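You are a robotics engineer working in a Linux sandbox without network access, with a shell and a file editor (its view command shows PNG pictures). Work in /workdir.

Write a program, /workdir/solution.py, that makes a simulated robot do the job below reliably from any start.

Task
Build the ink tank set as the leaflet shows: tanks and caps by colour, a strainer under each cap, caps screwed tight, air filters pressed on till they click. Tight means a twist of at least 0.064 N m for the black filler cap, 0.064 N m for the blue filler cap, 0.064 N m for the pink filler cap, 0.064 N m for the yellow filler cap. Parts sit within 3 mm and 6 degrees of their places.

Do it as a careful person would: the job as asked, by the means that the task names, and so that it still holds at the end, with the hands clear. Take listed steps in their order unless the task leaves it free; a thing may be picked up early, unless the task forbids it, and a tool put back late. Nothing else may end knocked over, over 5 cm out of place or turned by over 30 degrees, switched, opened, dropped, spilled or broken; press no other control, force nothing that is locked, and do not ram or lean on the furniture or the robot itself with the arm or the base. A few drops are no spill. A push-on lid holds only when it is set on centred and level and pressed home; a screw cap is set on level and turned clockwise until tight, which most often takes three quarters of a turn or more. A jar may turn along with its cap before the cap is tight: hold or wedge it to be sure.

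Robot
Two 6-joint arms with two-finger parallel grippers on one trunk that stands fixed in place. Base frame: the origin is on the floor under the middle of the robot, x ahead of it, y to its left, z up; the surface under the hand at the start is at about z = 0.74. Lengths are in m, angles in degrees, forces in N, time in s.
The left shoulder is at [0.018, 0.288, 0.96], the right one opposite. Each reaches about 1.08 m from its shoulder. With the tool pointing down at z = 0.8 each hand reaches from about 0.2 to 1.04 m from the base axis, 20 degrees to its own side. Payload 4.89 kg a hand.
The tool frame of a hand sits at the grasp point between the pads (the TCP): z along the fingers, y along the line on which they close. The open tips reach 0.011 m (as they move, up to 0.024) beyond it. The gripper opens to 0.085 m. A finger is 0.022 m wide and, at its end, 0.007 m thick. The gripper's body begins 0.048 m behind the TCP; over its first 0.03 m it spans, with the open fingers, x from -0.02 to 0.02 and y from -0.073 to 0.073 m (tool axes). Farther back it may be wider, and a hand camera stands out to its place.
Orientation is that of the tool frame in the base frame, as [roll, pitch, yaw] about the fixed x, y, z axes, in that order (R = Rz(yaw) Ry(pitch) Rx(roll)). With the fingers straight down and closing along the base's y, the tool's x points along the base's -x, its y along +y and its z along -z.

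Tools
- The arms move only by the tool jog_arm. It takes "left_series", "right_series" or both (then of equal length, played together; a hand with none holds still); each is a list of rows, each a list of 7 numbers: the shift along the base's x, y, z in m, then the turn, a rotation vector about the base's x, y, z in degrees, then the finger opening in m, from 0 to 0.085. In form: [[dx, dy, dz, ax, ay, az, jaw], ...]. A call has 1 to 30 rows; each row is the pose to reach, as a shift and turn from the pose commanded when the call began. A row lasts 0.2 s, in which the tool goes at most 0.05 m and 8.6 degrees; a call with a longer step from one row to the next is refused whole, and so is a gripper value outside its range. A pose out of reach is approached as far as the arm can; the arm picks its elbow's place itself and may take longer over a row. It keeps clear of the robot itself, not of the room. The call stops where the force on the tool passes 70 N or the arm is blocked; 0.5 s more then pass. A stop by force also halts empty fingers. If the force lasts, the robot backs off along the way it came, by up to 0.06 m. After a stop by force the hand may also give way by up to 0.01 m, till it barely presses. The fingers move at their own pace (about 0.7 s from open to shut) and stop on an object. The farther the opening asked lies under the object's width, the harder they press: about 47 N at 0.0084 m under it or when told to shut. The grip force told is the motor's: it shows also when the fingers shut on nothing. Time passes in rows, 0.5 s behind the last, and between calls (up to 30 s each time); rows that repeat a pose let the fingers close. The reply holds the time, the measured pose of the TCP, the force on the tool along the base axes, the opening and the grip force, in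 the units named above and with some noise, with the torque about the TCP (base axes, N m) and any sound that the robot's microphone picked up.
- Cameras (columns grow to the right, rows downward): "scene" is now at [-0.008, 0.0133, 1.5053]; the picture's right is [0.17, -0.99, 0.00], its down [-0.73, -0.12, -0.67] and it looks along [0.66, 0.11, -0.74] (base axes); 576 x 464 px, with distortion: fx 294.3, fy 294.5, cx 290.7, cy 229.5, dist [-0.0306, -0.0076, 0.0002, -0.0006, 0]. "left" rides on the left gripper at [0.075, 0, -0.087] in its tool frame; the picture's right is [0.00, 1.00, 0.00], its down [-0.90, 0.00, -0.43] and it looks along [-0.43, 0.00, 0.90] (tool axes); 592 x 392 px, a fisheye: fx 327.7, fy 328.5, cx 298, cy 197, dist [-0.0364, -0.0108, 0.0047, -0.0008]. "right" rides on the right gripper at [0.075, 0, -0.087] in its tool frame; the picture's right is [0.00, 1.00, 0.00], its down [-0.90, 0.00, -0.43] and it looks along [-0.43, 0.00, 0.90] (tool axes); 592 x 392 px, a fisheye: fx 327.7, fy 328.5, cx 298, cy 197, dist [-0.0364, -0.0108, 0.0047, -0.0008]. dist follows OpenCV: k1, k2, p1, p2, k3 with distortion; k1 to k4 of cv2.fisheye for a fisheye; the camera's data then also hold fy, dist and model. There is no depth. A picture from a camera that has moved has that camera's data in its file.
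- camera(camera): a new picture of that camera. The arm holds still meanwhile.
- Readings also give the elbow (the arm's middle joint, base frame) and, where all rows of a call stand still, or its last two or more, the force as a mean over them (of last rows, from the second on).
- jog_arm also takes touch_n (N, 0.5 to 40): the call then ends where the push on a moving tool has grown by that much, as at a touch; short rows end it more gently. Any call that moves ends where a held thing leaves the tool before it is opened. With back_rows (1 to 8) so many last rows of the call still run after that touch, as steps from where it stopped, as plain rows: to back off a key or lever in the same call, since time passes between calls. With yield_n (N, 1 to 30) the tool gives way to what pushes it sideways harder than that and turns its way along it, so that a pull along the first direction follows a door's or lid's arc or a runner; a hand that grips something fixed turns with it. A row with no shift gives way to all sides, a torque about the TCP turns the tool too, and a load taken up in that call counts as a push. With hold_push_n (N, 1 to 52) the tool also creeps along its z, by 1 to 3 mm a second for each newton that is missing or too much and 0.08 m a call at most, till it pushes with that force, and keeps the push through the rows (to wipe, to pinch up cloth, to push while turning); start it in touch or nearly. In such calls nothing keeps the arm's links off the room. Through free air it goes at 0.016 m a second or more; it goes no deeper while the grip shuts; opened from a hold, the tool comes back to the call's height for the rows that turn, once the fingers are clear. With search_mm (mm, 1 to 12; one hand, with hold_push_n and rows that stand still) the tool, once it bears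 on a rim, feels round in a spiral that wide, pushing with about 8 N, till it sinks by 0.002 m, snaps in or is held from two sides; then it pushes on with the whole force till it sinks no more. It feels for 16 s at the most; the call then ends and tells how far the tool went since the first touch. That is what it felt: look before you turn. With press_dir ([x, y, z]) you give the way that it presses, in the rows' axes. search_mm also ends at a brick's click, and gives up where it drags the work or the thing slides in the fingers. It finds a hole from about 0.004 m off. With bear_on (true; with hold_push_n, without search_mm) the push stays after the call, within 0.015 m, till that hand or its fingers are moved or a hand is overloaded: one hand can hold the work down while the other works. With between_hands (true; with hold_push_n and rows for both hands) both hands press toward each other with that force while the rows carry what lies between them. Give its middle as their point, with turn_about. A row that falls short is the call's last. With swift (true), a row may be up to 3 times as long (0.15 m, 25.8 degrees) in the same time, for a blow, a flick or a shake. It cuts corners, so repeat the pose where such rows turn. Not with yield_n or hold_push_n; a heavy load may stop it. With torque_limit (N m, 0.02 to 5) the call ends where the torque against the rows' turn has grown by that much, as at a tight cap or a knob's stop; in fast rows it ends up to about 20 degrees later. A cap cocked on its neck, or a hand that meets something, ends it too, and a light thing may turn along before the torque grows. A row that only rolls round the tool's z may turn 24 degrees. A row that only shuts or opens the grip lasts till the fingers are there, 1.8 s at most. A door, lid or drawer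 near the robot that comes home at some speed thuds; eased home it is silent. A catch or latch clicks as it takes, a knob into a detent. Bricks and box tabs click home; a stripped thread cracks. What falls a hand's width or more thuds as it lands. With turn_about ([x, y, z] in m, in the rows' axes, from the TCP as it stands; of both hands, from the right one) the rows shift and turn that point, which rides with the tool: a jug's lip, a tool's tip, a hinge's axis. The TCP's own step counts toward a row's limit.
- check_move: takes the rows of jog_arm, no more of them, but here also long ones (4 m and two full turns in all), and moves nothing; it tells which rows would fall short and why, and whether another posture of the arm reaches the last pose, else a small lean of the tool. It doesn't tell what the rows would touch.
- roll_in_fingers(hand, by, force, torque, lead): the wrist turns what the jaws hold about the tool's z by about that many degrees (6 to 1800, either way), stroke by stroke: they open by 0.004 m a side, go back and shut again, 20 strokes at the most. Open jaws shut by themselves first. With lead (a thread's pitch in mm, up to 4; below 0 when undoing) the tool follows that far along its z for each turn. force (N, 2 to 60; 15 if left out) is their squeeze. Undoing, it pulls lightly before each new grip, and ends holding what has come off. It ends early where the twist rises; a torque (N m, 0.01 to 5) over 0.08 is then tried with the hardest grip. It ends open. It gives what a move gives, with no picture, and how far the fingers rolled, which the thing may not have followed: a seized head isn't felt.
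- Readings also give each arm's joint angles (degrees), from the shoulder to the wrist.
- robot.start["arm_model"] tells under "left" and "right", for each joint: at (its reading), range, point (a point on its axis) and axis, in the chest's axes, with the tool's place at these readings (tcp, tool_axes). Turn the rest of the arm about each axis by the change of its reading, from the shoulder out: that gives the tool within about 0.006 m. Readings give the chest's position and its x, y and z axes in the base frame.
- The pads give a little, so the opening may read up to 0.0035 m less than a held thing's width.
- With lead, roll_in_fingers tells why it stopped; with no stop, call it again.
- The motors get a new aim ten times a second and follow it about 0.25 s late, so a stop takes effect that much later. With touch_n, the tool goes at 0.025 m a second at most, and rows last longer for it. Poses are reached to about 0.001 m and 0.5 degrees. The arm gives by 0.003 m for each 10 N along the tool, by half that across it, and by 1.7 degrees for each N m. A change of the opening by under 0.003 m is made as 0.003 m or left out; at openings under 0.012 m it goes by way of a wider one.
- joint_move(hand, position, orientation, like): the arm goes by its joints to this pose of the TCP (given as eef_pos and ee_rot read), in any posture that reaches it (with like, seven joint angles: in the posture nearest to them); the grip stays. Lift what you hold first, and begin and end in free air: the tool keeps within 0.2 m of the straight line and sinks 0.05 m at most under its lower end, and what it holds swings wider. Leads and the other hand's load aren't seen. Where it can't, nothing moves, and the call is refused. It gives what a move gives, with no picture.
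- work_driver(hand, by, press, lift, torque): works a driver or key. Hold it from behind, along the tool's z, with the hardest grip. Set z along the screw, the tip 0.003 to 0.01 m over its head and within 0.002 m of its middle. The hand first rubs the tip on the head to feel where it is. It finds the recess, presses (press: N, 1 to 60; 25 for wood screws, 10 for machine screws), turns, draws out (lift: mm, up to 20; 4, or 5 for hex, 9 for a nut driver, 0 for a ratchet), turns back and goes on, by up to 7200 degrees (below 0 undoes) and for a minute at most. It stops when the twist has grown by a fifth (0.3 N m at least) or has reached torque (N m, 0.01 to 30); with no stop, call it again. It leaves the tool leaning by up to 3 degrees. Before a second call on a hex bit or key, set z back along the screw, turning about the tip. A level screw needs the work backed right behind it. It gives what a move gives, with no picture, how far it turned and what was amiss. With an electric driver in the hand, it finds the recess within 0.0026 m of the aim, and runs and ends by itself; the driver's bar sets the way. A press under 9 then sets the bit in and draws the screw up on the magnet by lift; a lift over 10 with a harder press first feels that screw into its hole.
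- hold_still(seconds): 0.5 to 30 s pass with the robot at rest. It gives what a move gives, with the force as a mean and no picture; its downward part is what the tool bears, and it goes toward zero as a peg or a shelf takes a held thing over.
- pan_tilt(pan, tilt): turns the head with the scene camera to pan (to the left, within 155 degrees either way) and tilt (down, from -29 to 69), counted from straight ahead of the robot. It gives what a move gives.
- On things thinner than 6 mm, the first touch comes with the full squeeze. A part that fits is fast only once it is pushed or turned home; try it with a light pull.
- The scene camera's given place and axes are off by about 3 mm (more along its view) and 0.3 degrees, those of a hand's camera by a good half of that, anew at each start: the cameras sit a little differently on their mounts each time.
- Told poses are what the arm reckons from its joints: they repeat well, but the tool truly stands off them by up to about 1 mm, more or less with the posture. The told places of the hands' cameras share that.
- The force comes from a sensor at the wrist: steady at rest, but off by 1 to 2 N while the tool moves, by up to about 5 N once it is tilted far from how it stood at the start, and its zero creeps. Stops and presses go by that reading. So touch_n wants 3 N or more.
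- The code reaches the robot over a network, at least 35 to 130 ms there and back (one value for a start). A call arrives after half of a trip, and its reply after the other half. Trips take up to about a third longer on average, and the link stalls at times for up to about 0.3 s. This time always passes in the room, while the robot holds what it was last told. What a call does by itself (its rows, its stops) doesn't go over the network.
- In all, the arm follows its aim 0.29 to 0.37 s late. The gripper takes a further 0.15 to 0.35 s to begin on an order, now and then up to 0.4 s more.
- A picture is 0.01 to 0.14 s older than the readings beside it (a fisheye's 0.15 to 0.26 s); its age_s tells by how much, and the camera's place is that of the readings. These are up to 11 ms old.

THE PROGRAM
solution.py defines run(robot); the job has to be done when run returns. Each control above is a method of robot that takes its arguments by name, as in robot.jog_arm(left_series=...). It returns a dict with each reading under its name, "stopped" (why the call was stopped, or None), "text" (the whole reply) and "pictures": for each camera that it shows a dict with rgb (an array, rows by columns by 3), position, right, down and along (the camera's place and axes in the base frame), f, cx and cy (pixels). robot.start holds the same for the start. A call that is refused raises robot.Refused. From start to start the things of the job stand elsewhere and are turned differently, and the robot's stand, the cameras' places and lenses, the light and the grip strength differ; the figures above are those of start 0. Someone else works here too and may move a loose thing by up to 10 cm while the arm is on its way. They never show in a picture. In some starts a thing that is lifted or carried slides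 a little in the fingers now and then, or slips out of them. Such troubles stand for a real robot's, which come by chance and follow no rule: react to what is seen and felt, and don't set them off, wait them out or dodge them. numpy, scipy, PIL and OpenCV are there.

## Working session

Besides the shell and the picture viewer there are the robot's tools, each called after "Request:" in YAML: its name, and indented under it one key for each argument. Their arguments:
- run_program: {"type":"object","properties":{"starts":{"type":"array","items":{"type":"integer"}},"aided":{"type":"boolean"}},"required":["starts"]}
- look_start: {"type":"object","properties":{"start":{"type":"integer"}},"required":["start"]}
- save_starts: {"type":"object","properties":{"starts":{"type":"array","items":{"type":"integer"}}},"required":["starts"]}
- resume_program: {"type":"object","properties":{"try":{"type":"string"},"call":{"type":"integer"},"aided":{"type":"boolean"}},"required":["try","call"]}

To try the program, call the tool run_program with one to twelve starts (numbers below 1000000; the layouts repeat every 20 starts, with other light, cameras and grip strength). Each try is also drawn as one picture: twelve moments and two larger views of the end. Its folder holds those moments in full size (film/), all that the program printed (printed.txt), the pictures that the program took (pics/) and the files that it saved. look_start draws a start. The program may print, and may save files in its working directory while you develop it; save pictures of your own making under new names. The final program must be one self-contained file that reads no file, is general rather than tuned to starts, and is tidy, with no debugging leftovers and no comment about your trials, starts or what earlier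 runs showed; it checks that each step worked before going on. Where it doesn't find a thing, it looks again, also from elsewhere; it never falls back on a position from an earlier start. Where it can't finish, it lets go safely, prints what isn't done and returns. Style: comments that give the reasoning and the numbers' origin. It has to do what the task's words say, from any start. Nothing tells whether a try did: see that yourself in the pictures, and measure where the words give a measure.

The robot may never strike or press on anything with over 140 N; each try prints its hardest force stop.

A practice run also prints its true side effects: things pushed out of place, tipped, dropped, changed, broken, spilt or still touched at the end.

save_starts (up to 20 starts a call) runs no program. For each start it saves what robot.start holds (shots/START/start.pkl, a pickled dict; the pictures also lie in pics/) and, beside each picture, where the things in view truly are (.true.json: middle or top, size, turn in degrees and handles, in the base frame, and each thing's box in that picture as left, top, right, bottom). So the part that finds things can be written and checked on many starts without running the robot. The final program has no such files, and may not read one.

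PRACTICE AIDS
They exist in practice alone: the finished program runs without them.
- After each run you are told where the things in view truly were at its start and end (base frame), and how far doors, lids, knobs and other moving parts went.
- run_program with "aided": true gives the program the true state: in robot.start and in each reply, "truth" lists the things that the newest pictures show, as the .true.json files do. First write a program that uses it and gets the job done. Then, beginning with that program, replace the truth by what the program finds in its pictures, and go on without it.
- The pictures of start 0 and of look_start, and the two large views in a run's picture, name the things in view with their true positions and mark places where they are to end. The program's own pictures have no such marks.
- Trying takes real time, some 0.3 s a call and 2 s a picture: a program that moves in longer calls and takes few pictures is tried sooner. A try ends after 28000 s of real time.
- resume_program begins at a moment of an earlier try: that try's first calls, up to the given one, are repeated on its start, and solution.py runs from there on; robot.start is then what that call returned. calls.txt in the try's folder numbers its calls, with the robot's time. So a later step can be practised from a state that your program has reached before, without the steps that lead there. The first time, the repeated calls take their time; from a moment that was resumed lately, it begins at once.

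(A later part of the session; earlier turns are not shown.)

```bash
cd /workdir; ls; wc -l src/*; cat src/10_geometry.py src/20_shapes.py src/30_parts.py
```

```text
colstat.py
dev.py
exp1.py
exp2.py
exp3.py
exp4.py
exp5.py
exp6.py
exp7.py
exphead.py
fitdims.py
lib.py
mk.sh
mont.py
mv.py
pics
runlib.py
runs
shots
solution.py
src
src_012
src_014
start0
sub.py
summ.py
t_bt.py
t_cal.py
t_cal2.py
t_dims.py
t_dims2.py
t_hand.py
t_leaf.py
t_loc.py
t_plan.py
t_search.py
t_slide.py
t_survey.py
t_why.py
trace.py
v
   73 src/10_geometry.py
  195 src/20_shapes.py
  145 src/30_parts.py
  239 src/40_views.py
  125 src/50_search.py
  133 src/55_bench.py
  179 src/60_hand.py
  114 src/70_plans.py
  271 src/80_handling.py
  274 src/90_job.py
 1748 total
import functools
import itertools
from collections import namedtuple

import cv2
import numpy as np
from scipy import ndimage
from scipy.spatial import Delaunay
from scipy.spatial.transform import Rotation

MM = 0.001
TABLE = 0.74          # height of the table top, from the task's description
UP = np.array([0.0, 0.0, 1.0])


# ---------------------------------------------------------------- poses (4 x 4 matrices)

def shift(x=0.0, y=0.0, z=0.0):
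    pose = np.eye(4)
    pose[:3, 3] = x, y, z
    return pose


def turn(x=0.0, y=0.0, z=0.0):
    """The turn by a rotation vector in degrees."""
    pose = np.eye(4)
    pose[:3, :3] = cv2.Rodrigues(np.radians([float(x), float(y), float(z)]))[0]
    return pose


def inv(pose):
    out = np.eye(4)
    out[:3, :3] = pose[:3, :3].T
    out[:3, 3] = -pose[:3, :3].T @ pose[:3, 3]
    return out


def carry(pose, points):
    return np.asarray(points, float) @ pose[:3, :3].T + pose[:3, 3]


def nudged(pose, step):
    """The pose after a shift (mm) and a turn (degrees) along its own axes."""
    return pose @ shift(*(np.asarray(step[:3]) * MM)) @ turn(*step[3:6])


def standing(xy, yaw=0.0, z=TABLE):
    return shift(xy[0], xy[1], z) @ turn(z=yaw)


def yaw_of(pose):
    return np.degrees(np.arctan2(pose[1, 0], pose[0, 0]))


def lean_of(pose):
    return np.degrees(np.arccos(np.clip(pose[2, 2], -1, 1)))


def turn_between(a, b):
    """The rotation vector (degrees, base axes) that takes pose a to pose b."""
    return Rotation.from_matrix(b[:3, :3] @ a[:3, :3].T).as_rotvec(degrees=True)


def wrap(angle):
    return (angle + 180.0) % 360.0 - 180.0


def norm(v):
    return np.linalg.norm(v, axis=-1)


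def unit(v):
    return v / np.maximum(norm(v), 1e-12)[..., None]


# ---------------------------------------------------------------- shapes
# A part is a list of boxes, cylinders and flat marks, given in mm in the part's own frame.
# Each can tell where a ray enters it and which outline it shows to an eye. An outline is a
# set of points, each with its tangent and a direction that points out of the shape.

def line_points(a, b, outward):
    count = int(np.clip(norm(b - a) / (1.6 * MM), 3, 60))
    along = (np.arange(count)[:, None] + 0.5) / count
    return a + (b - a) * along, np.tile(unit(b - a), (count, 1)), np.tile(outward, (count, 1))


def circle_points(centre, radius):
    angle = np.linspace(0, 2 * np.pi, int(np.clip(radius / MM * 5, 20, 56)), endpoint=False)
    radial = np.stack([np.cos(angle), np.sin(angle), 0 * angle], 1)
    return centre + radius * radial, np.cross(UP, radial), radial


def joined(pieces):
    return [np.concatenate([p[k] for p in pieces] + [np.zeros((0, 3))]) for k in range(3)]


def slab_span(origin, rays, low, high):
    rays = np.where(np.abs(rays) < 1e-12, 1e-12, rays)
    a, b = (low - origin) / rays, (high - origin) / rays
    return np.minimum(a, b), np.maximum(a, b)


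def outside(excess):
    """The distance to a solid (below 0 inside it), from how far a point passes each of its bounds."""
    return norm(np.maximum(excess, 0)) + np.minimum(excess.max(-1), 0)


class Box:
    flat = False

    def __init__(self, x, y, z, colour):
        self.ends = np.sort(np.array([x, y, z], float), 1).T * MM
        self.colour = self.edge = colour
        self.corners = np.array(list(itertools.product(*self.ends.T)))

    def gap(self, points):
        return outside(np.abs(points - self.ends.mean(0)) - (self.ends[1] - self.ends[0]) / 2)

    def entry(self, eye, rays):
        near, far = slab_span(eye, rays, *self.ends)
        near, far = near.max(-1), far.min(-1)
        return np.where((near < far) & (near > 0), near, np.inf)

    def outline(self, eye):
        seen = [eye < self.ends[0], eye > self.ends[1]]
        pieces = []
        for (i, j), p, q in itertools.product(((0, 1), (0, 2), (1, 2)), (0, 1), (0, 1)):
            if seen[p][i] != seen[q][j]:        # between a face that is seen and one that isn't
                ends, outward = self.ends.copy(), np.zeros(3)
                ends[:, i], ends[:, j] = self.ends[p, i], self.ends[q, j]
                outward[i], outward[j] = 2 * p - 1, 2 * q - 1
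                pieces.append(line_points(*ends, outward))
        return joined(pieces)


class Cylinder:
    flat = False

    def __init__(self, radius, z, colour, at=(0, 0)):
        self.radius, self.z, self.at = radius * MM, np.array(z) * MM, np.array([*at, 0]) * MM
        self.colour = self.edge = colour
        self.corners = np.concatenate([circle_points(self.at + z * UP, self.radius)[0][::3]
                                       for z in self.z])

    def gap(self, points):
        return outside(np.stack([norm((points - self.at)[:, :2]) - self.radius,
                                 np.abs(points[:, 2] - self.z.mean()) - np.ptp(self.z) / 2], 1))

    def entry(self, eye, rays):
        start = (eye - self.at)[:2]
        a = np.maximum((rays[..., :2] ** 2).sum(-1), 1e-12)
        b = rays[..., :2] @ start
        square = b * b - a * (start @ start - self.radius ** 2)
        root = np.sqrt(np.maximum(square, 0))
        near, far = slab_span(eye[2], rays[..., 2], *self.z)
        near, far = np.maximum(near, (-b - root) / a), np.minimum(far, (-b + root) / a)
        return np.where((square > 0) & (near < far) & (near > 0), near, np.inf)

    def outline(self, eye):
        pieces = []
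        for z, side in zip(self.z, (-1, 1)):
            points, tangents, radial = circle_points(self.at + z * UP, self.radius)
            wall_seen = ((eye - points) * radial).sum(1) > 0
            keep = wall_seen != ((eye[2] - z) * side > 0)
            pieces.append((points[keep], tangents[keep], radial[keep] + side * UP))
        away = (eye - self.at)[:2]
        if norm(away) > self.radius * 1.05:
            for side in (-1, 1):
                angle = np.arctan2(away[1], away[0]) + side * np.arccos(self.radius / norm(away))
                radial = np.array([np.cos(angle), np.sin(angle), 0])
                foot = self.at + self.radius * radial
                pieces.append(line_points(foot + self.z[0] * UP, foot + self.z[1] * UP, radial))
        return joined(pieces)


class Mark:
    """A flat disc (size: its radius) or rectangle on a face: a label, a dot or a hole's mouth.
    `edge` names the colour by which its outline is found, which lies round it for a hole."""

    flat, corners = True, np.zeros((0, 3))

    def __init__(self, size, at, colour, edge=None, hole=False, facing=(0, 0, 0)):
        self.frame = shift(*np.array(at) * MM) @ turn(*facing)
        self.size, self.colour, self.edge = np.array(size) * MM, colour, edge
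        if np.isscalar(size):
            points, tangents, outward = circle_points(np.zeros(3), self.size)
        else:
            x, y = np.diag([*self.size / 2, 0])[:2]
            points, tangents, outward = joined([line_points(u - v, u + v, unit(u))
                                                for u, v in ((x, y), (-x, y), (y, x), (-y, x))])
        axes = self.frame[:3, :3].T
        self.rim = carry(self.frame, points), tangents @ axes, outward @ axes * (-1 if hole else 1)

    def entry(self, eye, rays):
        eye, rays = carry(inv(self.frame), eye), rays @ self.frame[:3, :3]
        distance = -eye[2] / np.minimum(rays[..., 2], -1e-9)
        spot = eye[:2] + rays[..., :2] * distance[..., None]
        inside = (np.abs(spot) < self.size / 2).all(-1) if self.size.ndim else norm(spot) < self.size
        return np.where(inside & (distance > 0), distance - 0.01 * MM, np.inf)

    def outline(self, eye):
        return self.rim if carry(inv(self.frame), eye)[2] > 0 else joined([])

    def gap(self, points):
        return np.full(len(points), np.inf)


class Shifted:
    """A piece of a fitted part, as a piece of the whole set."""

    def __init__(self, piece, offset):
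        self.piece, self.offset = piece, offset
        self.colour, self.edge, self.flat = piece.colour, piece.edge, piece.flat
        self.corners = piece.corners + offset

    def gap(self, points):
        return self.piece.gap(points - self.offset)

    def entry(self, eye, rays):
        return self.piece.entry(eye - self.offset, rays)

    def outline(self, eye):
        points, tangents, outward = self.piece.outline(eye - self.offset)
        return points + self.offset, tangents, outward


def first_hit(shape, eye, rays):
    """For each ray the distance to the shape (inf for a miss) and which piece it meets (-1)."""
    distances = np.stack([s.entry(eye, rays) for s in shape])
    nearest = distances.min(0)
    return nearest, np.where(np.isfinite(nearest), distances.argmin(0), -1)


def tip_reach(opening):
    """How far the finger tips stand beyond the TCP: 11 mm when open, 24 mm when shut, and in
    between on the arc of the fingers' 57 mm links."""
    return min(24.0, np.sqrt(57.0 ** 2 - (opening / MM / 2 - 5.0) ** 2) - 32.0) * MM


def gripper_shape(opening):
    """Body, pads and links in the tool frame, 1.5 mm or more oversized."""
    half, tip = opening / MM / 2, tip_reach(opening) / MM
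    inner = max(half - 12, min(half, 15))
    shape = [Box((-24, 24), (-75, 75), (-80, -44), "hand")]
    for side in (-1, 1):
        shape += [Box((-12.5, 12.5), (side * (half - 0.5), side * (half + 12)),
                      (tip - 40, tip + 1.5), "hand"),
                  Box((-16, 16), (side * (half + 3), side * (half + 26)), (-46, tip - 32), "hand"),
                  Box((-19, 19), (side * inner, side * min(half + 42, 75)), (-46, tip - 42), "hand")]
    return shape


def surface_points(boxes, spacing):
    clouds = []
    for box in boxes:
        axes = [np.linspace(low, high, int((high - low) / spacing) + 2) for low, high in box.ends.T]
        grid = np.stack(np.meshgrid(*axes), -1).reshape(-1, 3)
        clouds.append(grid[box.gap(grid) > -0.01 * MM])
    return np.concatenate(clouds)


@functools.lru_cache
def hand_points(opening):
    """Points all over the gripper, its camera and its flange, to test for room."""
    behind = [Box((20, 100), (-25, 25), (-125, -72), "hand"),
              Box((-40, 40), (-40, 40), (-190, -80), "hand")]
    return np.concatenate([surface_points(gripper_shape(opening), 7 * MM),
                           surface_points(behind, 14 * MM)])


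# ---------------------------------------------------------------- the parts
# Sizes are in mm, measured in close pictures. Each frame has its origin under the part's middle,
# z up, and -y toward the front of the finished set (the holder's label ledge).

INKS = ("black", "blue", "pink", "yellow")      # the leaflet's order, K C M Y
BAYS, PITCH = (-78, -26, 26, 78), 52            # x of the bays' middles, and their spacing
BAY_FLOOR, RIM = 8, 28                          # heights in the holder
SHOULDER, NECK_TOP, PIN_TOP = 70, 92, 83        # heights on a tank
NECK_Y, PIN_Y = -11, 18
PLATE_THICK = 5
COLLAR, STRAINER_TOP = 17, 25                   # a strainer hangs by its collar
CAP_TOP, FILTER_TOP = 24.6, 20
PLATE_TOP = BAY_FLOOR + SHOULDER + PLATE_THICK

# How each kind is handled, in mm.
#   grip, bite: the height on the part that the pads hold, and how far the tips go past it
#   widths:     what the jaws meet along the part's y and along its x
#   squeeze:    how far under the width the jaws are told to go (4 gives 18 N, 6.5 gives 27 N)
#   seat:       y and z of its place in the holder
#   rest:       how far above that place the fingers leave it, to be screwed or pressed home
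#   entry:      how far above `rest` it lands if it misses its hole
#   play:       the step between tries at that hole, a little less than the hole's free width
#   aside:      the hand's shift (tool x, y) at which the camera sees the place past the part
Way = namedtuple("Way", "grip bite widths squeeze seat rest entry play aside")
WAYS = {
    "tank": Way(58, 12, (56, 36), 6, (0, BAY_FLOOR), 0, RIM - BAY_FLOOR, 1.8, (-60, 0)),
    "plate": Way(2.5, 5.5, (55, 204), 6, (0, BAY_FLOOR + SHOULDER), 3, 19, 1.4, (0, 70)),
    "strainer": Way(21.5, 3, (20.2, 20.2), 4.2, (NECK_Y, PLATE_TOP), 0, COLLAR, 1.6, (-10, 0)),
    "cap": Way(17, 6, (28.8, 28.8), 6.5, (NECK_Y, 86), 6, 16.2, 1.3, (-16, 0)),
    "filter": Way(13.5, 6, (17.2, 17.2), 7, (PIN_Y, 84), 1.3, 5.7, 1.1, (-3, 0)),
}


class Part:
    """A thing on the table. `colour` is the one to look for first, `anchor` the middle of that
    colour, and `rests` the ways in which it can lie (the usual one first). `pose` is where it is,
    if that is known, `trace` where it last was, and `seat` its place in the holder's frame once
    it is fitted."""

    def __init__(self, kind, name, shape, colour, anchor, rests, is_round=False):
        self.kind, self.name, self.shape, self.colour = kind, name, shape, colour
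        self.anchor, self.rests, self.is_round = np.array(anchor) * MM, rests, is_round
        self.corners = np.concatenate([piece.corners for piece in shape])
        self.radius = norm(self.corners).max()
        self.way = WAYS.get(kind)
        self.pose = self.trace = self.seat = None

    @property
    def upright(self):
        return lean_of(self.pose) < 20

    @property
    def heights(self):
        return carry(self.pose, self.corners)[:, 2]

    def gaps(self, points):
        """Each point's distance from the part; a rough one if all are far off."""
        local = carry(inv(self.pose), points)
        rough = norm(local) - self.radius
        return rough if rough.min() > 0.08 else np.min([s.gap(local) for s in self.shape], 0)


def lying(height, *rotation):
    return shift(z=height * MM) @ turn(*rotation)


def make_holder():
    shape = [Box((-104.5, 104.5), (-34.4, 34.4), (0, RIM), "black"),
             Box((-104.5, 104.5), (-52.4, -34), (0, 6), "black")]
    shape += [Mark((32.5, 15.7), (x, -43.5, 6), ink, "label") for x, ink in zip(BAYS, INKS)]
    return Part("holder", "holder", shape, "black", (0, 0, 20), [np.eye(4)])


def make_tank(ink):
    shape = [Box((-17.9, 17.9), (-27.9, 27.9), (3, SHOULDER), "white"),
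             Box((-15, 15), (-25, 25), (0, 3), None),
             Cylinder(11, (SHOULDER, NECK_TOP), ink, at=(0, NECK_Y)),
             Cylinder(4.8, (SHOULDER, 76), None, at=(0, PIN_Y)),
             Cylinder(2.3, (76, PIN_TOP), None, at=(0, PIN_Y)),
             Mark(7.8, (0, NECK_Y, NECK_TOP), None, None if ink == "black" else ink, hole=True),
             Mark((30, 45), (0, -27.9, 45.5), None, facing=(90, 0, 0)),
             Mark((35.8, 10), (0, 27.9, 61), ink, facing=(-90, 0, 0))]
    shape += [Mark((10, 53.8), (side * 17.9, 1, 61), ink, facing=(0, side * 90, 0))
              for side in (-1, 1)]
    rests = [np.eye(4), lying(18, 0, 90, 0), lying(18, 0, -90, 0),
             lying(28, 90, 0, 0), lying(28, -90, 0, 0)]
    return Part("tank", ink + " tank", shape, ink, (0, NECK_Y, 84), rests)


def socket(part, tank):
    """What this part first has to pass on its tank: the air pin, the neck or the strainer's head."""
    if part.kind == "filter":
        return [Mark(2.3, (0, PIN_Y, PIN_TOP), "white", "label")]
    if part.kind == "strainer":
        return [tank.shape[2], tank.shape[5]]
    head, _, mouth = make_strainer().shape
    return [Shifted(piece, np.array([0, NECK_Y, NECK_TOP - COLLAR]) * MM) for piece in (head, mouth)]


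def make_plate():
    shape = [Box((-102, 102), (-27.5, 27.5), (0, PLATE_THICK), "grey")]
    for x, (y, radius) in itertools.product(BAYS, ((NECK_Y, 12), (PIN_Y, 5.8))):
        shape.append(Mark(radius, (x, y, PLATE_THICK), "hole", "grey", hole=True))
    return Part("plate", "cover plate", shape, "grey", (0, 0, 2.5), [lying(12), np.eye(4)])


def make_strainer():
    shape = [Cylinder(10.2, (COLLAR, STRAINER_TOP), "green"), Cylinder(6.4, (0, COLLAR), "mesh"),
             Mark(6.5, (0, 0, STRAINER_TOP), None, "green", hole=True)]
    rests = [np.eye(4), lying(STRAINER_TOP, 180, 0, 0), lying(6.3, 0, 78, 0)]
    return Part("strainer", "strainer", shape, "green", (0, 0, 22), rests, True)


def make_cap(ink):
    shape = [Cylinder(14.6, (0, CAP_TOP), ink), Mark(12, (0, 0, 0), None, facing=(180, 0, 0))]
    rests = [np.eye(4), lying(CAP_TOP, 180, 0, 0), lying(14.5, 0, 90, 0)]
    return Part("cap", ink + " cap", shape, ink, (0, 0, 13), rests, True)


def make_filter():
    shape = [Cylinder(8.6, (9, 19.1), "orange"), Cylinder(6.85, (0, 9), "orange"),
             Mark(2.55, (0, 0, 20.9), None, "white"), Mark(4, (0, 0, 0), None, facing=(180, 0, 0))]
    rests = [np.eye(4), lying(FILTER_TOP, 180, 0, 0), lying(8.6, 0, 90, 0)]
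    return Part("filter", "air filter", shape, "orange", (0, 0, 11), rests, True)


def make_rack():
    shape = [Box((-100, 100), (-18, 18), (0, 17), "brown")]
    shape += [Mark(8, (x, 0, 17), None) for x in BAYS]
    return Part("rack", "strainer rack", shape, "brown", (0, 0, 12), [np.eye(4)])


def make_stand():
    """The two rails on which the plate lies at first, and the low battens between them."""
    shape = [Box((x - 6, x + 6), (-40, 40), (0, 12), "brown") for x in (-64, 64)]
    shape += [Box((-64, 64), (y - 5, y + 5), (0, 4), "brown") for y in (-29, 29)]
    return Part("stand", "plate stand", shape, "brown", (0, 0, 4), [np.eye(4)])


def make_leaflet():
    """An A3 sheet on a card that leans back by 30 degrees."""
    shape = [Box((-210, 210), (0, 4), (0, 307), "paper")]
    return Part("leaflet", "leaflet", shape, "white", (0, 0, 150), [turn(x=-30)])
```

```bash
cd /workdir; cat src/40_views.py src/50_search.py src/55_bench.py
```

```text
# ---------------------------------------------------------------- pictures

WOOD = np.array([195.0, 155.0, 100.0], np.float32)    # every picture is scaled to this table colour


def table_colour(rgb):
    """The table fills much of every picture, so it serves as the white balance card."""
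    r, g, b = (rgb[::4, ::4].reshape(-1, 3) + 1).T
    tan = (r > 70) & (np.abs(g / r - 0.79) < 0.1) & (np.abs(b / r - 0.52) < 0.16)
    return np.median(np.stack([r, g, b], 1)[tan], 0) if tan.mean() > 0.03 else WOOD


def colour_shares(rgb):
    """How well (0 to 1) each pixel has each colour. The limits lie between the table's ratios
    (green / red 0.79, blue / red 0.51) and the parts', as they show in light and shade."""
    def rising(value, low, high):
        return np.clip((value - low) / (high - low), 0, 1)

    r, g, b = np.moveaxis(rgb + 4, -1, 0)
    top = np.maximum(np.maximum(r, g), b)
    neutral = rising(np.minimum(np.minimum(r, g), b) / top, 0.60, 0.70)
    lit = rising(top, 45, 65)
    shares = {
        "yellow": rising(b / g, 0.56, 0.44) * rising(g / r, 0.66, 0.73) * rising(g / r, 1.12, 1.02)
        * rising(top, 90, 120),
        "orange": rising(g / r, 0.73, 0.67) * rising(b / g, 0.9, 0.78) * rising(top, 80, 110),
        "pink": rising(g / r, 0.68, 0.56) * rising(b / g, 0.9, 1.1) * lit,
        "blue": rising(b / r, 1.25, 1.6) * rising(b / g, 0.9, 1.05) * lit,
        "green": rising(g / r, 1.0, 1.15) * rising(b / g, 0.92, 0.82) * rising(top, 25, 40),
        "white": neutral * rising(top, 125, 160),
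        "grey": rising(b / r, 0.78, 0.88) * rising(b / r, 1.4, 1.25) * rising(g / r, 0.8, 0.88)
        * rising(top, 88, 104) * rising(top, 215, 185),
        "black": np.maximum(neutral * rising(top, 120, 100), rising(top, 72, 55)),
        "table": rising(np.abs(g / r - 0.79), 0.1, 0.06) * rising(np.abs(b / r - 0.5), 0.17, 0.12)
        * rising(top, 70, 90),
    }
    shares["brown"] = rising(g / r, 0.74, 0.70) * rising(b / g, 0.9, 0.78) * lit
    return shares


def told_pose(picture):
    pose = shift(*picture["position"])
    axes = np.stack([picture["right"], picture["down"], picture["along"]], 1)
    pose[:3, :3] = Rotation.from_matrix(axes).as_matrix()
    return pose


class View:
    """One picture with its camera's pose. `cover` lists the (shape, pose)s of the fingers and
    their load, which hide part of it."""

    def __init__(self, picture, pose, cover=()):
        self.rgb = picture["rgb"].astype(np.float32)
        self.pose = pose
        self.focal = np.array([picture["f"], picture.get("fy", picture["f"])])
        self.centre = np.array([picture["cx"], picture["cy"]])
        self.dist = np.array(picture["dist"], float)
        self.fisheye = picture["model"] == "fisheye"
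        self.cover = list(cover)
        self.rgb *= WOOD / table_colour(self.rgb)
        self.colours = colour_shares(cv2.GaussianBlur(self.rgb, (0, 0), 0.7))

    @property
    def eye(self):
        return self.pose[:3, 3]

    def pixels(self, points, camera=None):
        x, y, z = np.moveaxis(carry(inv(self.pose if camera is None else camera), points), -1, 0)
        k = self.dist
        if self.fisheye:
            r = np.maximum(np.hypot(x, y), 1e-9)
            angle = np.minimum(np.arctan2(r, z), 1.4)
            a2 = angle * angle
            scale = angle * (1 + a2 * (k[0] + a2 * (k[1] + a2 * (k[2] + a2 * k[3])))) / r
            u, v = x * scale, y * scale
        else:
            a, b = (np.clip(c / np.maximum(z, 1e-6), -1.4, 1.4) for c in (x, y))
            r2 = a * a + b * b
            scale = 1 + r2 * (k[0] + r2 * (k[1] + r2 * k[4]))
            u = a * scale + 2 * k[2] * a * b + k[3] * (r2 + 2 * a * a)
            v = b * scale + 2 * k[3] * a * b + k[2] * (r2 + 2 * b * b)
        return np.stack([u, v], -1) * self.focal + self.centre

    def rays(self, pixels):
        matrix = np.eye(3)
        matrix[[0, 1], [0, 1]], matrix[:2, 2] = self.focal, self.centre
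        undo = cv2.fisheye.undistortPoints if self.fisheye else cv2.undistortPoints
        flat = undo(np.array(pixels, float).reshape(-1, 1, 2), matrix, self.dist)[:, 0]
        return unit(np.c_[flat, np.ones(len(flat))] @ self.pose[:3, :3].T)

    def on_level(self, pixels, z):
        rays = self.rays(pixels)
        return self.eye + rays * ((z - self.eye[2]) / np.minimum(rays[:, 2:], -1e-3))

    def sample(self, image, pixels):
        grid = np.asarray(pixels, np.float32)
        grid = grid[None] if grid.ndim == 2 else grid
        out = cv2.remap(image, grid, None, cv2.INTER_LINEAR, borderMode=cv2.BORDER_REPLICATE)
        return out[0] if np.ndim(pixels) == 2 else out

    def shows(self, points, others=()):
        """Which points are in the picture and not behind the fingers or the (shape, pose)s."""
        pixels = self.pixels(points)
        size = np.array(self.rgb.shape[1::-1])
        seen = ((pixels > 4) & (pixels < size - 5)).all(-1)
        if self.fisheye:
            seen &= norm(pixels - self.centre) < 0.98 * self.focal[0]   # its corners are black
        for shape, pose in [*others, *self.cover]:
            eye = carry(inv(pose), self.eye)
            sight = carry(inv(pose), points) - eye
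            seen &= first_hit(shape, eye, unit(sight))[0] > norm(sight) - 0.3 * MM
        return seen


# The mix of red, green and blue in which each colour stands out above all that lies round it.
STANDS_OUT = {
    "black": (-0.45, -0.45, -0.1), "white": (-0.15, 0.15, 1.0), "label": (0.33, 0.34, 0.33),
    "grey": (-0.8, 0.0, 1.0), "yellow": (0.3, 0.6, -1.0), "pink": (0.7, -1.0, 0.3),
    "blue": (-1.0, 0.2, 0.8), "green": (-1.0, 1.0, 0.0), "orange": (1.0, -0.7, -0.5),
    "mesh": (-0.8, 0.0, 1.0), "paper": (-0.15, 0.15, 1.0), "brown": (0.6, -1.0, -0.2),
}


def expected_edges(view, shape, pose, others=()):
    """The outline points of a part that should show in the view: in the part's frame, in
    pixels, their outward normals in the picture, and their colour mixes."""
    eye = carry(inv(pose), view.eye)
    drawn = [k for k, piece in enumerate(shape) if piece.edge in STANDS_OUT]
    outlines = [shape[k].outline(eye) for k in drawn]
    owner = np.repeat(drawn, [len(outline[0]) for outline in outlines])
    points, tangents, outward = joined(outlines)
    across = unit(np.cross(tangents, points - eye))
    across *= np.sign((across * outward).sum(1))[:, None]
    colours = np.array([piece.colour for piece in shape] + [""])
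    flat = np.array([piece.flat for piece in shape])[owner]
    keep = view.shows(carry(pose, points), others)
    # A mark has to be in sight on both sides of its rim. A solid has to be the first thing met
    # just inside its outline, with nothing nearer or of its own colour just outside.
    for side in (-1, 1):
        sight = points + side * MM * np.where(flat[:, None], 0.8 * outward, 0.6 * across) - eye
        distance, met = first_hit(shape, eye, unit(sight))
        solid = met == owner if side < 0 else (
            (colours[met] != colours[owner]) & (distance > norm(sight) - 2 * MM))
        keep &= np.where(flat, distance > norm(sight) - 0.3 * MM, solid)
    mixes = np.array([STANDS_OUT.get(piece.edge, (0, 0, 0)) for piece in shape])[owner[keep]]
    points, tangents, across = points[keep], tangents[keep], across[keep]
    pixels = view.pixels(carry(pose, points))
    along = view.pixels(carry(pose, points + 0.1 * MM * tangents)) - pixels
    normals = unit(along[:, ::-1] * [1, -1])
    out = view.pixels(carry(pose, points + 0.1 * MM * across)) - pixels
    return points, pixels, normals * np.sign((normals * out).sum(1))[:, None], mixes


def find_edges(view, pixels, normals, mixes, reach):
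    """Along each normal, within `reach` pixels: where the colour falls off most steeply, and
    by how much (grey levels over two pixels)."""
    if not len(pixels):
        return np.zeros(0), np.zeros(0)
    steps = np.arange(-2 * reach - 3, 2 * reach + 4) / 2
    line = pixels[:, None] + steps[:, None] * normals[:, None]
    beside = normals[:, None, ::-1] * [1, -1]
    rgb = sum(view.sample(view.rgb, line + k * beside) for k in (-1, 0, 1)) / 3
    profile = np.einsum("nsc,nc->ns", rgb, mixes)
    fall, steps = profile[:, :-4] - profile[:, 4:], steps[2:-2]
    middle = fall[:, 1:-1]
    peaks = np.where((middle >= fall[:, :-2]) & (middle >= fall[:, 2:]), middle, 0)
    best = (peaks * (1 - 0.4 * (steps[1:-1] / reach) ** 2)).argmax(1)      # the nearer the better
    rows = np.arange(len(best))
    a, b, c = (fall[rows, best + k] for k in range(3))
    fraction = np.clip((a - c) / np.minimum(2 * (a - 2 * b + c), -1e-6), -0.5, 0.5)
    return steps[best + 1] + fraction / 2, peaks[rows, best]


EDGE_CONTRAST = 10     # grey levels; wood grain and picture noise stay below this
EDGE_NOISE = 1.5       # pixels; counted generously, since neighbouring points err together
NARROW, WIDE = (8, 5, 3, 2, 2), (20, 20, 14, 10, 7, 5, 3, 2, 2)      # a fit's reach, round by round


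def edge_share(view, shape, pose, others=()):
    """The share of a part's outline that lies on an edge in the picture, whatever its colours."""
    _, pixels, normals, _ = expected_edges(view, shape, pose, others)
    if not len(pixels):
        return 0.0
    inner, outer = (view.sample(view.rgb, pixels + side * normals) for side in (-1.5, 1.5))
    offsets, strength = find_edges(view, pixels, normals, unit(inner - outer), 2)
    return np.mean((strength > EDGE_CONTRAST) & (np.abs(offsets) < 1))


class Fit:
    """A part's pose fitted to its outline in one or more views.

    `freedom` is how far it may be from the first guess, along and about its own axes (mm and
    degrees). With `mount_freedom` the camera's mounting is fitted along with it. `score` is the
    share of the outline that was found within a pixel of its place."""

    def __init__(self, views, shape, pose, freedom, reaches=NARROW, others=(),
                 mount_freedom=(0,) * 6):
        spread = np.array([*freedom, *mount_freedom], float)
        free = np.flatnonzero(spread)
        state = np.zeros(12)
        cameras = [view.pose for view in views]

        def misses(state, matches):
            moved = nudged(pose, state[:6])
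            return np.concatenate([
                ((view.pixels(carry(moved, points), nudged(camera, state[6:])) - found)
                 * normals).sum(1)
                for view, camera, (points, found, normals) in zip(views, cameras, matches)])

        self.score, self.count = 0.0, 0
        for reach in reaches:
            matches, strengths = [], []
            for view in views:
                points, pixels, normals, mixes = expected_edges(
                    view, shape, nudged(pose, state[:6]), others)
                offsets, strength = find_edges(view, pixels, normals, mixes, reach)
                matches.append((points, pixels + offsets[:, None] * normals, normals))
                strengths.append(strength)
            trust = np.clip(np.concatenate(strengths) / EDGE_CONTRAST - 1, 0, 1)
            if trust.sum() < 8:
                self.score = 0.0
                break
            miss = misses(state, matches)
            slope = np.stack([(misses(state + 0.01 * np.eye(12)[k], matches) - miss) / 0.01
                              for k in free], 1) * spread[free]
            for width in (reach, reach / 2, reach / 4, reach / 4):      # ever stricter on strays
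                weight = trust / (1 + (miss / width) ** 2) ** 2 / EDGE_NOISE ** 2
                step = -np.linalg.solve(slope.T @ (slope * weight[:, None]) + np.eye(len(free)),
                                        slope.T @ (miss * weight) + state[free] / spread[free])
                state[free] += step * spread[free]
                miss = miss + slope @ step
            for view, camera in zip(views, cameras):
                view.pose = nudged(camera, state[6:])
            self.count = len(miss)
            self.score = float(np.mean((trust > 0) & (np.abs(miss) < 1.0)))
        self.pose, self.step = nudged(pose, state[:6]), state[:6]
        self.mount = nudged(np.eye(4), state[6:])


# ---------------------------------------------------------------- finding a part in a picture

WORKPLACE = np.array([[0.25, -0.65], [1.25, 0.95]])       # x, y bounds of the table, with room


def free_pixels(view, others, level):
    """The share of each pixel that sees down to that level, past the fingers and known things."""
    height, width = view.rgb.shape[:2]
    pixels = np.stack(np.meshgrid(np.arange(0.5, width, 2), np.arange(0.5, height, 2)), -1)
    spots = view.on_level(pixels.reshape(-1, 2), level)
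    free = view.shows(spots, others) & in_workplace(spots, 0.2)
    return cv2.resize(free.reshape(pixels.shape[:2]).astype(np.float32), (width, height))


def in_workplace(spots, margin=0.0):
    return ((spots[:, :2] > WORKPLACE[0] - margin) & (spots[:, :2] < WORKPLACE[1] + margin)).all(1)


class Matcher:
    """Compares a part, painted in its colours, with the picture round one pixel."""

    SIZE, SLACK = 26, 9      # the painted patch's radius and how far it is slid, in cells

    def __init__(self, view, part, pixel, free, floor):
        self.view, self.part, self.pixel, self.floor = view, part, pixel, floor
        distance = norm(view.on_level([pixel], floor + part.anchor[2])[0] - view.eye)
        radius = norm(part.corners - part.anchor).max() * view.focal[0] / distance
        self.cell = (1.15 * radius + 4) / self.SIZE
        steps = np.arange(-self.SIZE - self.SLACK, self.SIZE + self.SLACK + 1) * self.cell
        grid = pixel + np.stack(np.meshgrid(steps, steps), -1)
        inner = grid[self.SLACK:-self.SLACK, self.SLACK:-self.SLACK]
        self.rays = view.rays(inner.reshape(-1, 2)).reshape(*inner.shape[:2], 3)
        self.free = view.sample(free, grid)
        self.names = np.array([piece.colour or "any" for piece in part.shape] + [""])
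        self.shares = {}
        for colour in set(self.names) & {"paper", *view.colours}:
            image = view.colours["white" if colour == "paper" else colour]
            image = cv2.blur(image, (max(1, round(self.cell)),) * 2)
            self.shares[colour] = view.sample(image, grid) * self.free

    def placed(self, rest, yaw, pixel):
        pose = standing((0, 0), yaw, self.floor) @ rest
        anchor = carry(pose, self.part.anchor)
        return shift(*(self.view.on_level([pixel], anchor[2])[0] - anchor)) @ pose

    def match(self, rest, yaw):
        """The best overlap (0 to 1) of each colour's painted and seen area, and its pixel."""
        def summed(image, mask):
            return np.maximum(cv2.matchTemplate(image, mask.astype(np.float32), cv2.TM_CCORR), 0)

        pose = self.placed(rest, yaw, self.pixel)
        met = first_hit(self.part.shape, carry(inv(pose), self.view.eye), self.rays @ pose[:3, :3])[1]
        painted = self.names[met]
        halo = ndimage.binary_dilation(met >= 0, iterations=5) & (painted != "any")
        total = weights = telling = 1e-6
        for colour, share in self.shares.items():
            own = painted == colour
            if own.sum() > 3:
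                area = summed(self.free, own)
                overlap = summed(share, own) / (area + summed(share, halo & ~own) + 1)
                total, weights = total + overlap * np.sqrt(area), weights + np.sqrt(area)
                if colour == self.part.colour or colour == "paper":
                    telling = overlap
        in_view = summed(self.free, met >= 0) / max((met >= 0).sum(), 1)
        score = np.sqrt(telling * total / np.maximum(weights, 1)) * np.minimum(in_view / 0.75, 1)
        row, column = np.unravel_index(score.argmax(), score.shape)
        return score[row, column], self.pixel + (np.array([column, row]) - self.SLACK) * self.cell


def colour_patches(view, part, free, floor, near):
    """The middles of the patches that have the part's colour and aren't far too small for it."""
    least = {"holder": 2500, "plate": 2000, "rack": 1000, "leaflet": 10000}.get(part.kind, 60)  # mm2
    mask = (view.colours[part.colour] * free > 0.5).astype(np.uint8)
    if least > 100:
        mask = cv2.morphologyEx(mask, cv2.MORPH_OPEN, np.ones((3, 3), np.uint8))
    _, _, stats, middles = cv2.connectedComponentsWithStats(mask)
    if len(middles) < 2:
        return []
    spots = view.on_level(middles[1:], floor + part.anchor[2])
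    areas = stats[1:, cv2.CC_STAT_AREA] * (norm(spots - view.eye) / view.focal[0] / MM) ** 2
    good = (areas > least) & in_workplace(spots)
    if near is not None:
        good &= norm(spots[:, :2] - near[:2]) < 0.2
    return middles[1:][good][np.argsort(-areas[good])][:12]


def search(view, part, others, rests, floor, near):
    """Where the part may be in the view: a list of (quality, pose). The quality is the overlap
    of the colours times the share of the outline that was found."""
    # A strainer's head may stand over the rack, which must not mask it.
    free = free_pixels(view, others, floor + (COLLAR + 1 if part.kind == "strainer" else 1) * MM)
    is_long = norm(part.corners[:, :2]).max() > 0.05
    found = []
    for pixel in colour_patches(view, part, free, floor, near):
        matcher = Matcher(view, part, pixel, free, floor)
        for rest in rests:
            spins = part.is_round and abs(rest[2, 2]) > 0.99
            trials = sorted(((*matcher.match(rest, yaw), yaw)
                             for yaw in ([0] if spins else range(0, 360, 15))), key=lambda t: -t[0])
            # The colours tell a short thing's turn only roughly, and a long thing looks much alike
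            # from both ends: the outline has to decide.
            turned = [t for t in trials if abs(wrap(t[2] - trials[0][2])) > 150]
            for overlap, spot, yaw in trials[:1] + turned[:1] if is_long else trials[:6]:
                if overlap < max(0.3, 0.75 * trials[0][0]):
                    continue
                for step in (6, 3, 1.5) if is_long else (0,):
                    closer = Matcher(view, part, spot, free, floor)
                    overlap, spot, yaw = max(((*closer.match(rest, other), other)
                                              for other in {yaw - step, yaw, yaw + step}),
                                             key=lambda t: t[0])
                pose = closer.placed(rest, yaw, spot)
                fit = Fit([view], part.shape, pose, resting_freedom(part, pose), (5, 3, 2, 2), others)
                found.append((float(overlap) * fit.score, fit.pose))
    return found


def resting_freedom(part, pose):
    """A resting part may be off along the table and about the vertical, and hardly otherwise."""
    vertical = np.abs(pose[2, :3]) > 0.8
    freedom = np.r_[np.where(vertical, 0.3, 6.0), np.where(vertical, 6.0, 0.3)]
    if part.is_round:
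        freedom[5] = 0
    return freedom


# ---------------------------------------------------------------- what is known of the table

class Bench:
    """All the things on the table, with their poses as far as they are known."""

    def __init__(self):
        self.leaflet, self.rack, self.stand = make_leaflet(), make_rack(), make_stand()
        self.holder, self.plate = make_holder(), make_plate()
        self.tanks = [make_tank(ink) for ink in INKS]
        self.caps = [make_cap(ink) for ink in INKS]
        self.strainers = [make_strainer() for _ in INKS]
        self.filters = [make_filter() for _ in INKS]
        # Each group is masked before the next is sought: the leaflet shows parts, necks look like
        # caps, and any tank has black print.
        self.groups = [[self.leaflet], [self.holder], [self.plate],
                       *([tank] for tank in self.tanks[::-1]), [self.rack],
                       *([cap] for cap in self.caps[::-1]), self.strainers, self.filters]
        self.parts = [part for group in self.groups for part in group] + [self.stand]
        self.carried = None
        self.seen_at = []       # where things have stood, so where the table is

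    def known(self, *but):
        return [part for part in self.parts if part.pose is not None and part not in but]

    def others(self, *but):
        return [(part.shape, part.pose) for part in self.known(*but)]

    def fitted(self):
        return [part for part in self.parts if part.seat is not None]

    def gaps(self, points, *but):
        """Each point's distance from the things. The leaflet is known less well, by 15 mm."""
        return np.min([np.ones(len(points))] + [part.gaps(points) - (part is self.leaflet) * 15 * MM
                                                for part in self.known(*but)], 0)

    def whole_set(self):
        """The holder with all that is fitted, as one part."""
        shape = self.holder.shape + [Shifted(piece, part.seat[:3, 3])
                                     for part in self.fitted() for piece in part.shape]
        if self.plate.seat is None:
            return Part("holder", "holder", shape, "black", (0, 0, 20), [np.eye(4)])
        return Part("holder", "holder", shape, "grey", (0, 0, PLATE_TOP), [np.eye(4)])

    def put(self, part, pose):
        """Note a pose, or with None that it isn't known. Fitted parts go with the holder."""
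        if pose is not None:
            part.trace = pose[:3, 3]
            if part is self.holder:
                pose = standing(part.trace, yaw_of(pose))
        part.pose = pose
        if part is self.holder:
            for fitted in self.fitted():
                self.put(fitted, None if pose is None else pose @ fitted.seat)

    def confirm(self, part, view):
        """Whether the view shows the part within a few mm of its pose, which is then corrected."""
        shape, own = part.shape, [part]
        if part is self.holder:
            shape, own = self.whole_set().shape, [part, *self.fitted()]
        others = self.others(*own)
        fit = Fit([view], shape, part.pose, resting_freedom(part, part.pose), NARROW, others)
        if fit.score < 0.7:
            fit = max(fit, Fit([view], shape, part.pose, resting_freedom(part, part.pose), WIDE, others),
                      key=lambda other: other.score)
        if fit.count < 20 or fit.score < (0.4 if part is self.holder else 0.55):
            return False
        if part in (self.holder, self.plate):       # these look much the same a bay farther on
            here, *beside = (edge_share(view, shape, fit.pose @ shift(bays * PITCH * MM), others)
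                             for bays in (0, -1, 1))
            if max(beside) > here + 0.04:
                return False
        self.put(part, fit.pose)
        return True

    def locate(self, views, fallen=False, only=None):
        """Seek the missing things in the views, or `only` one kind near its trace; with
        `fallen`, however they may lie."""
        for group in self.groups:
            wanted = [part for part in group if part.pose is None and part.seat is None
                      and part is not self.carried and only in (None, part)]
            if not wanted:
                continue
            part = self.whole_set() if wanted[0] is self.holder else wanted[0]
            rests = part.rests if fallen else part.rests[:1]
            floors = [TABLE]
            if fallen and part.is_round and self.plate.seat is not None:
                floors.append(TABLE + PLATE_TOP * MM)
            usable = [view for view in views if view.fisheye or part is self.leaflet]
            others, near = self.others(), only and only.trace
            sightings = [[found for floor in floors
                          for found in search(view, part, others, rests, floor, near)]
                         for view in usable]
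            for pose in self.believed(part, usable, sightings):
                if wanted and self.has_room(part, pose):
                    self.put(wanted.pop(0), pose)
                    self.seen_at.append(pose[:2, 3])
            if part is self.plate and part.pose is not None and self.stand.pose is None:
                self.stand.pose = standing(part.trace, yaw_of(part.pose))

    def believed(self, part, views, sightings):
        """The sighted poses, those first that the views agree on best. A view that has a pose in
        full sight and doesn't show the part there counts against it."""
        others, ranked = self.others(), []
        for quality, pose in itertools.chain(*sightings):
            votes, weights = [], []
            for view, seen in zip(views, sightings):
                vote = max([q for q, other in seen if alike(part, pose, other)], default=0.0)
                clear = view.shows(carry(pose, part.corners), others).mean() > 0.9
                votes.append(vote)
                weights.append((vote > 0 or clear) / norm(view.eye - pose[:3, 3]) ** 2)
            support = np.average(votes, weights=weights) if quality > 0 else 0.0
            if quality > 0.25 and support > 0.17:
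                ranked.append((support + 0.2 * quality, pose))
        return [pose for _, pose in sorted(ranked, key=lambda r: -r[0])]

    def has_room(self, part, pose):
        """Whether the part could be there: not in another thing, and if raised, on the plate."""
        middle = carry(pose, [part.corners.mean(0)])
        if part.is_round and middle[0, 2] > TABLE + PLATE_TOP * MM \
                and (self.plate.pose is None or self.plate.gaps(middle)[0] > 0.02):
            return False
        supports = (self.rack, self.stand) if lean_of(pose) < 20 else ()
        return all(other.gaps(middle)[0] > 4 * MM for other in self.known(*supports))


def alike(part, a, b):
    """Whether two sightings from different places can be of the same thing lying the same way."""
    reach, axis = 0.012 + 0.06 * part.radius, 2 if part.is_round or part.kind == "leaflet" else 0
    cosine = a[:3, axis] @ b[:3, axis]
    return (norm(a[:3, 3] - b[:3, 3]) < reach and abs(a[2, 3] - b[2, 3]) < 6 * MM
            and (abs(cosine) if part.kind == "rack" else cosine) > 0.9)
```

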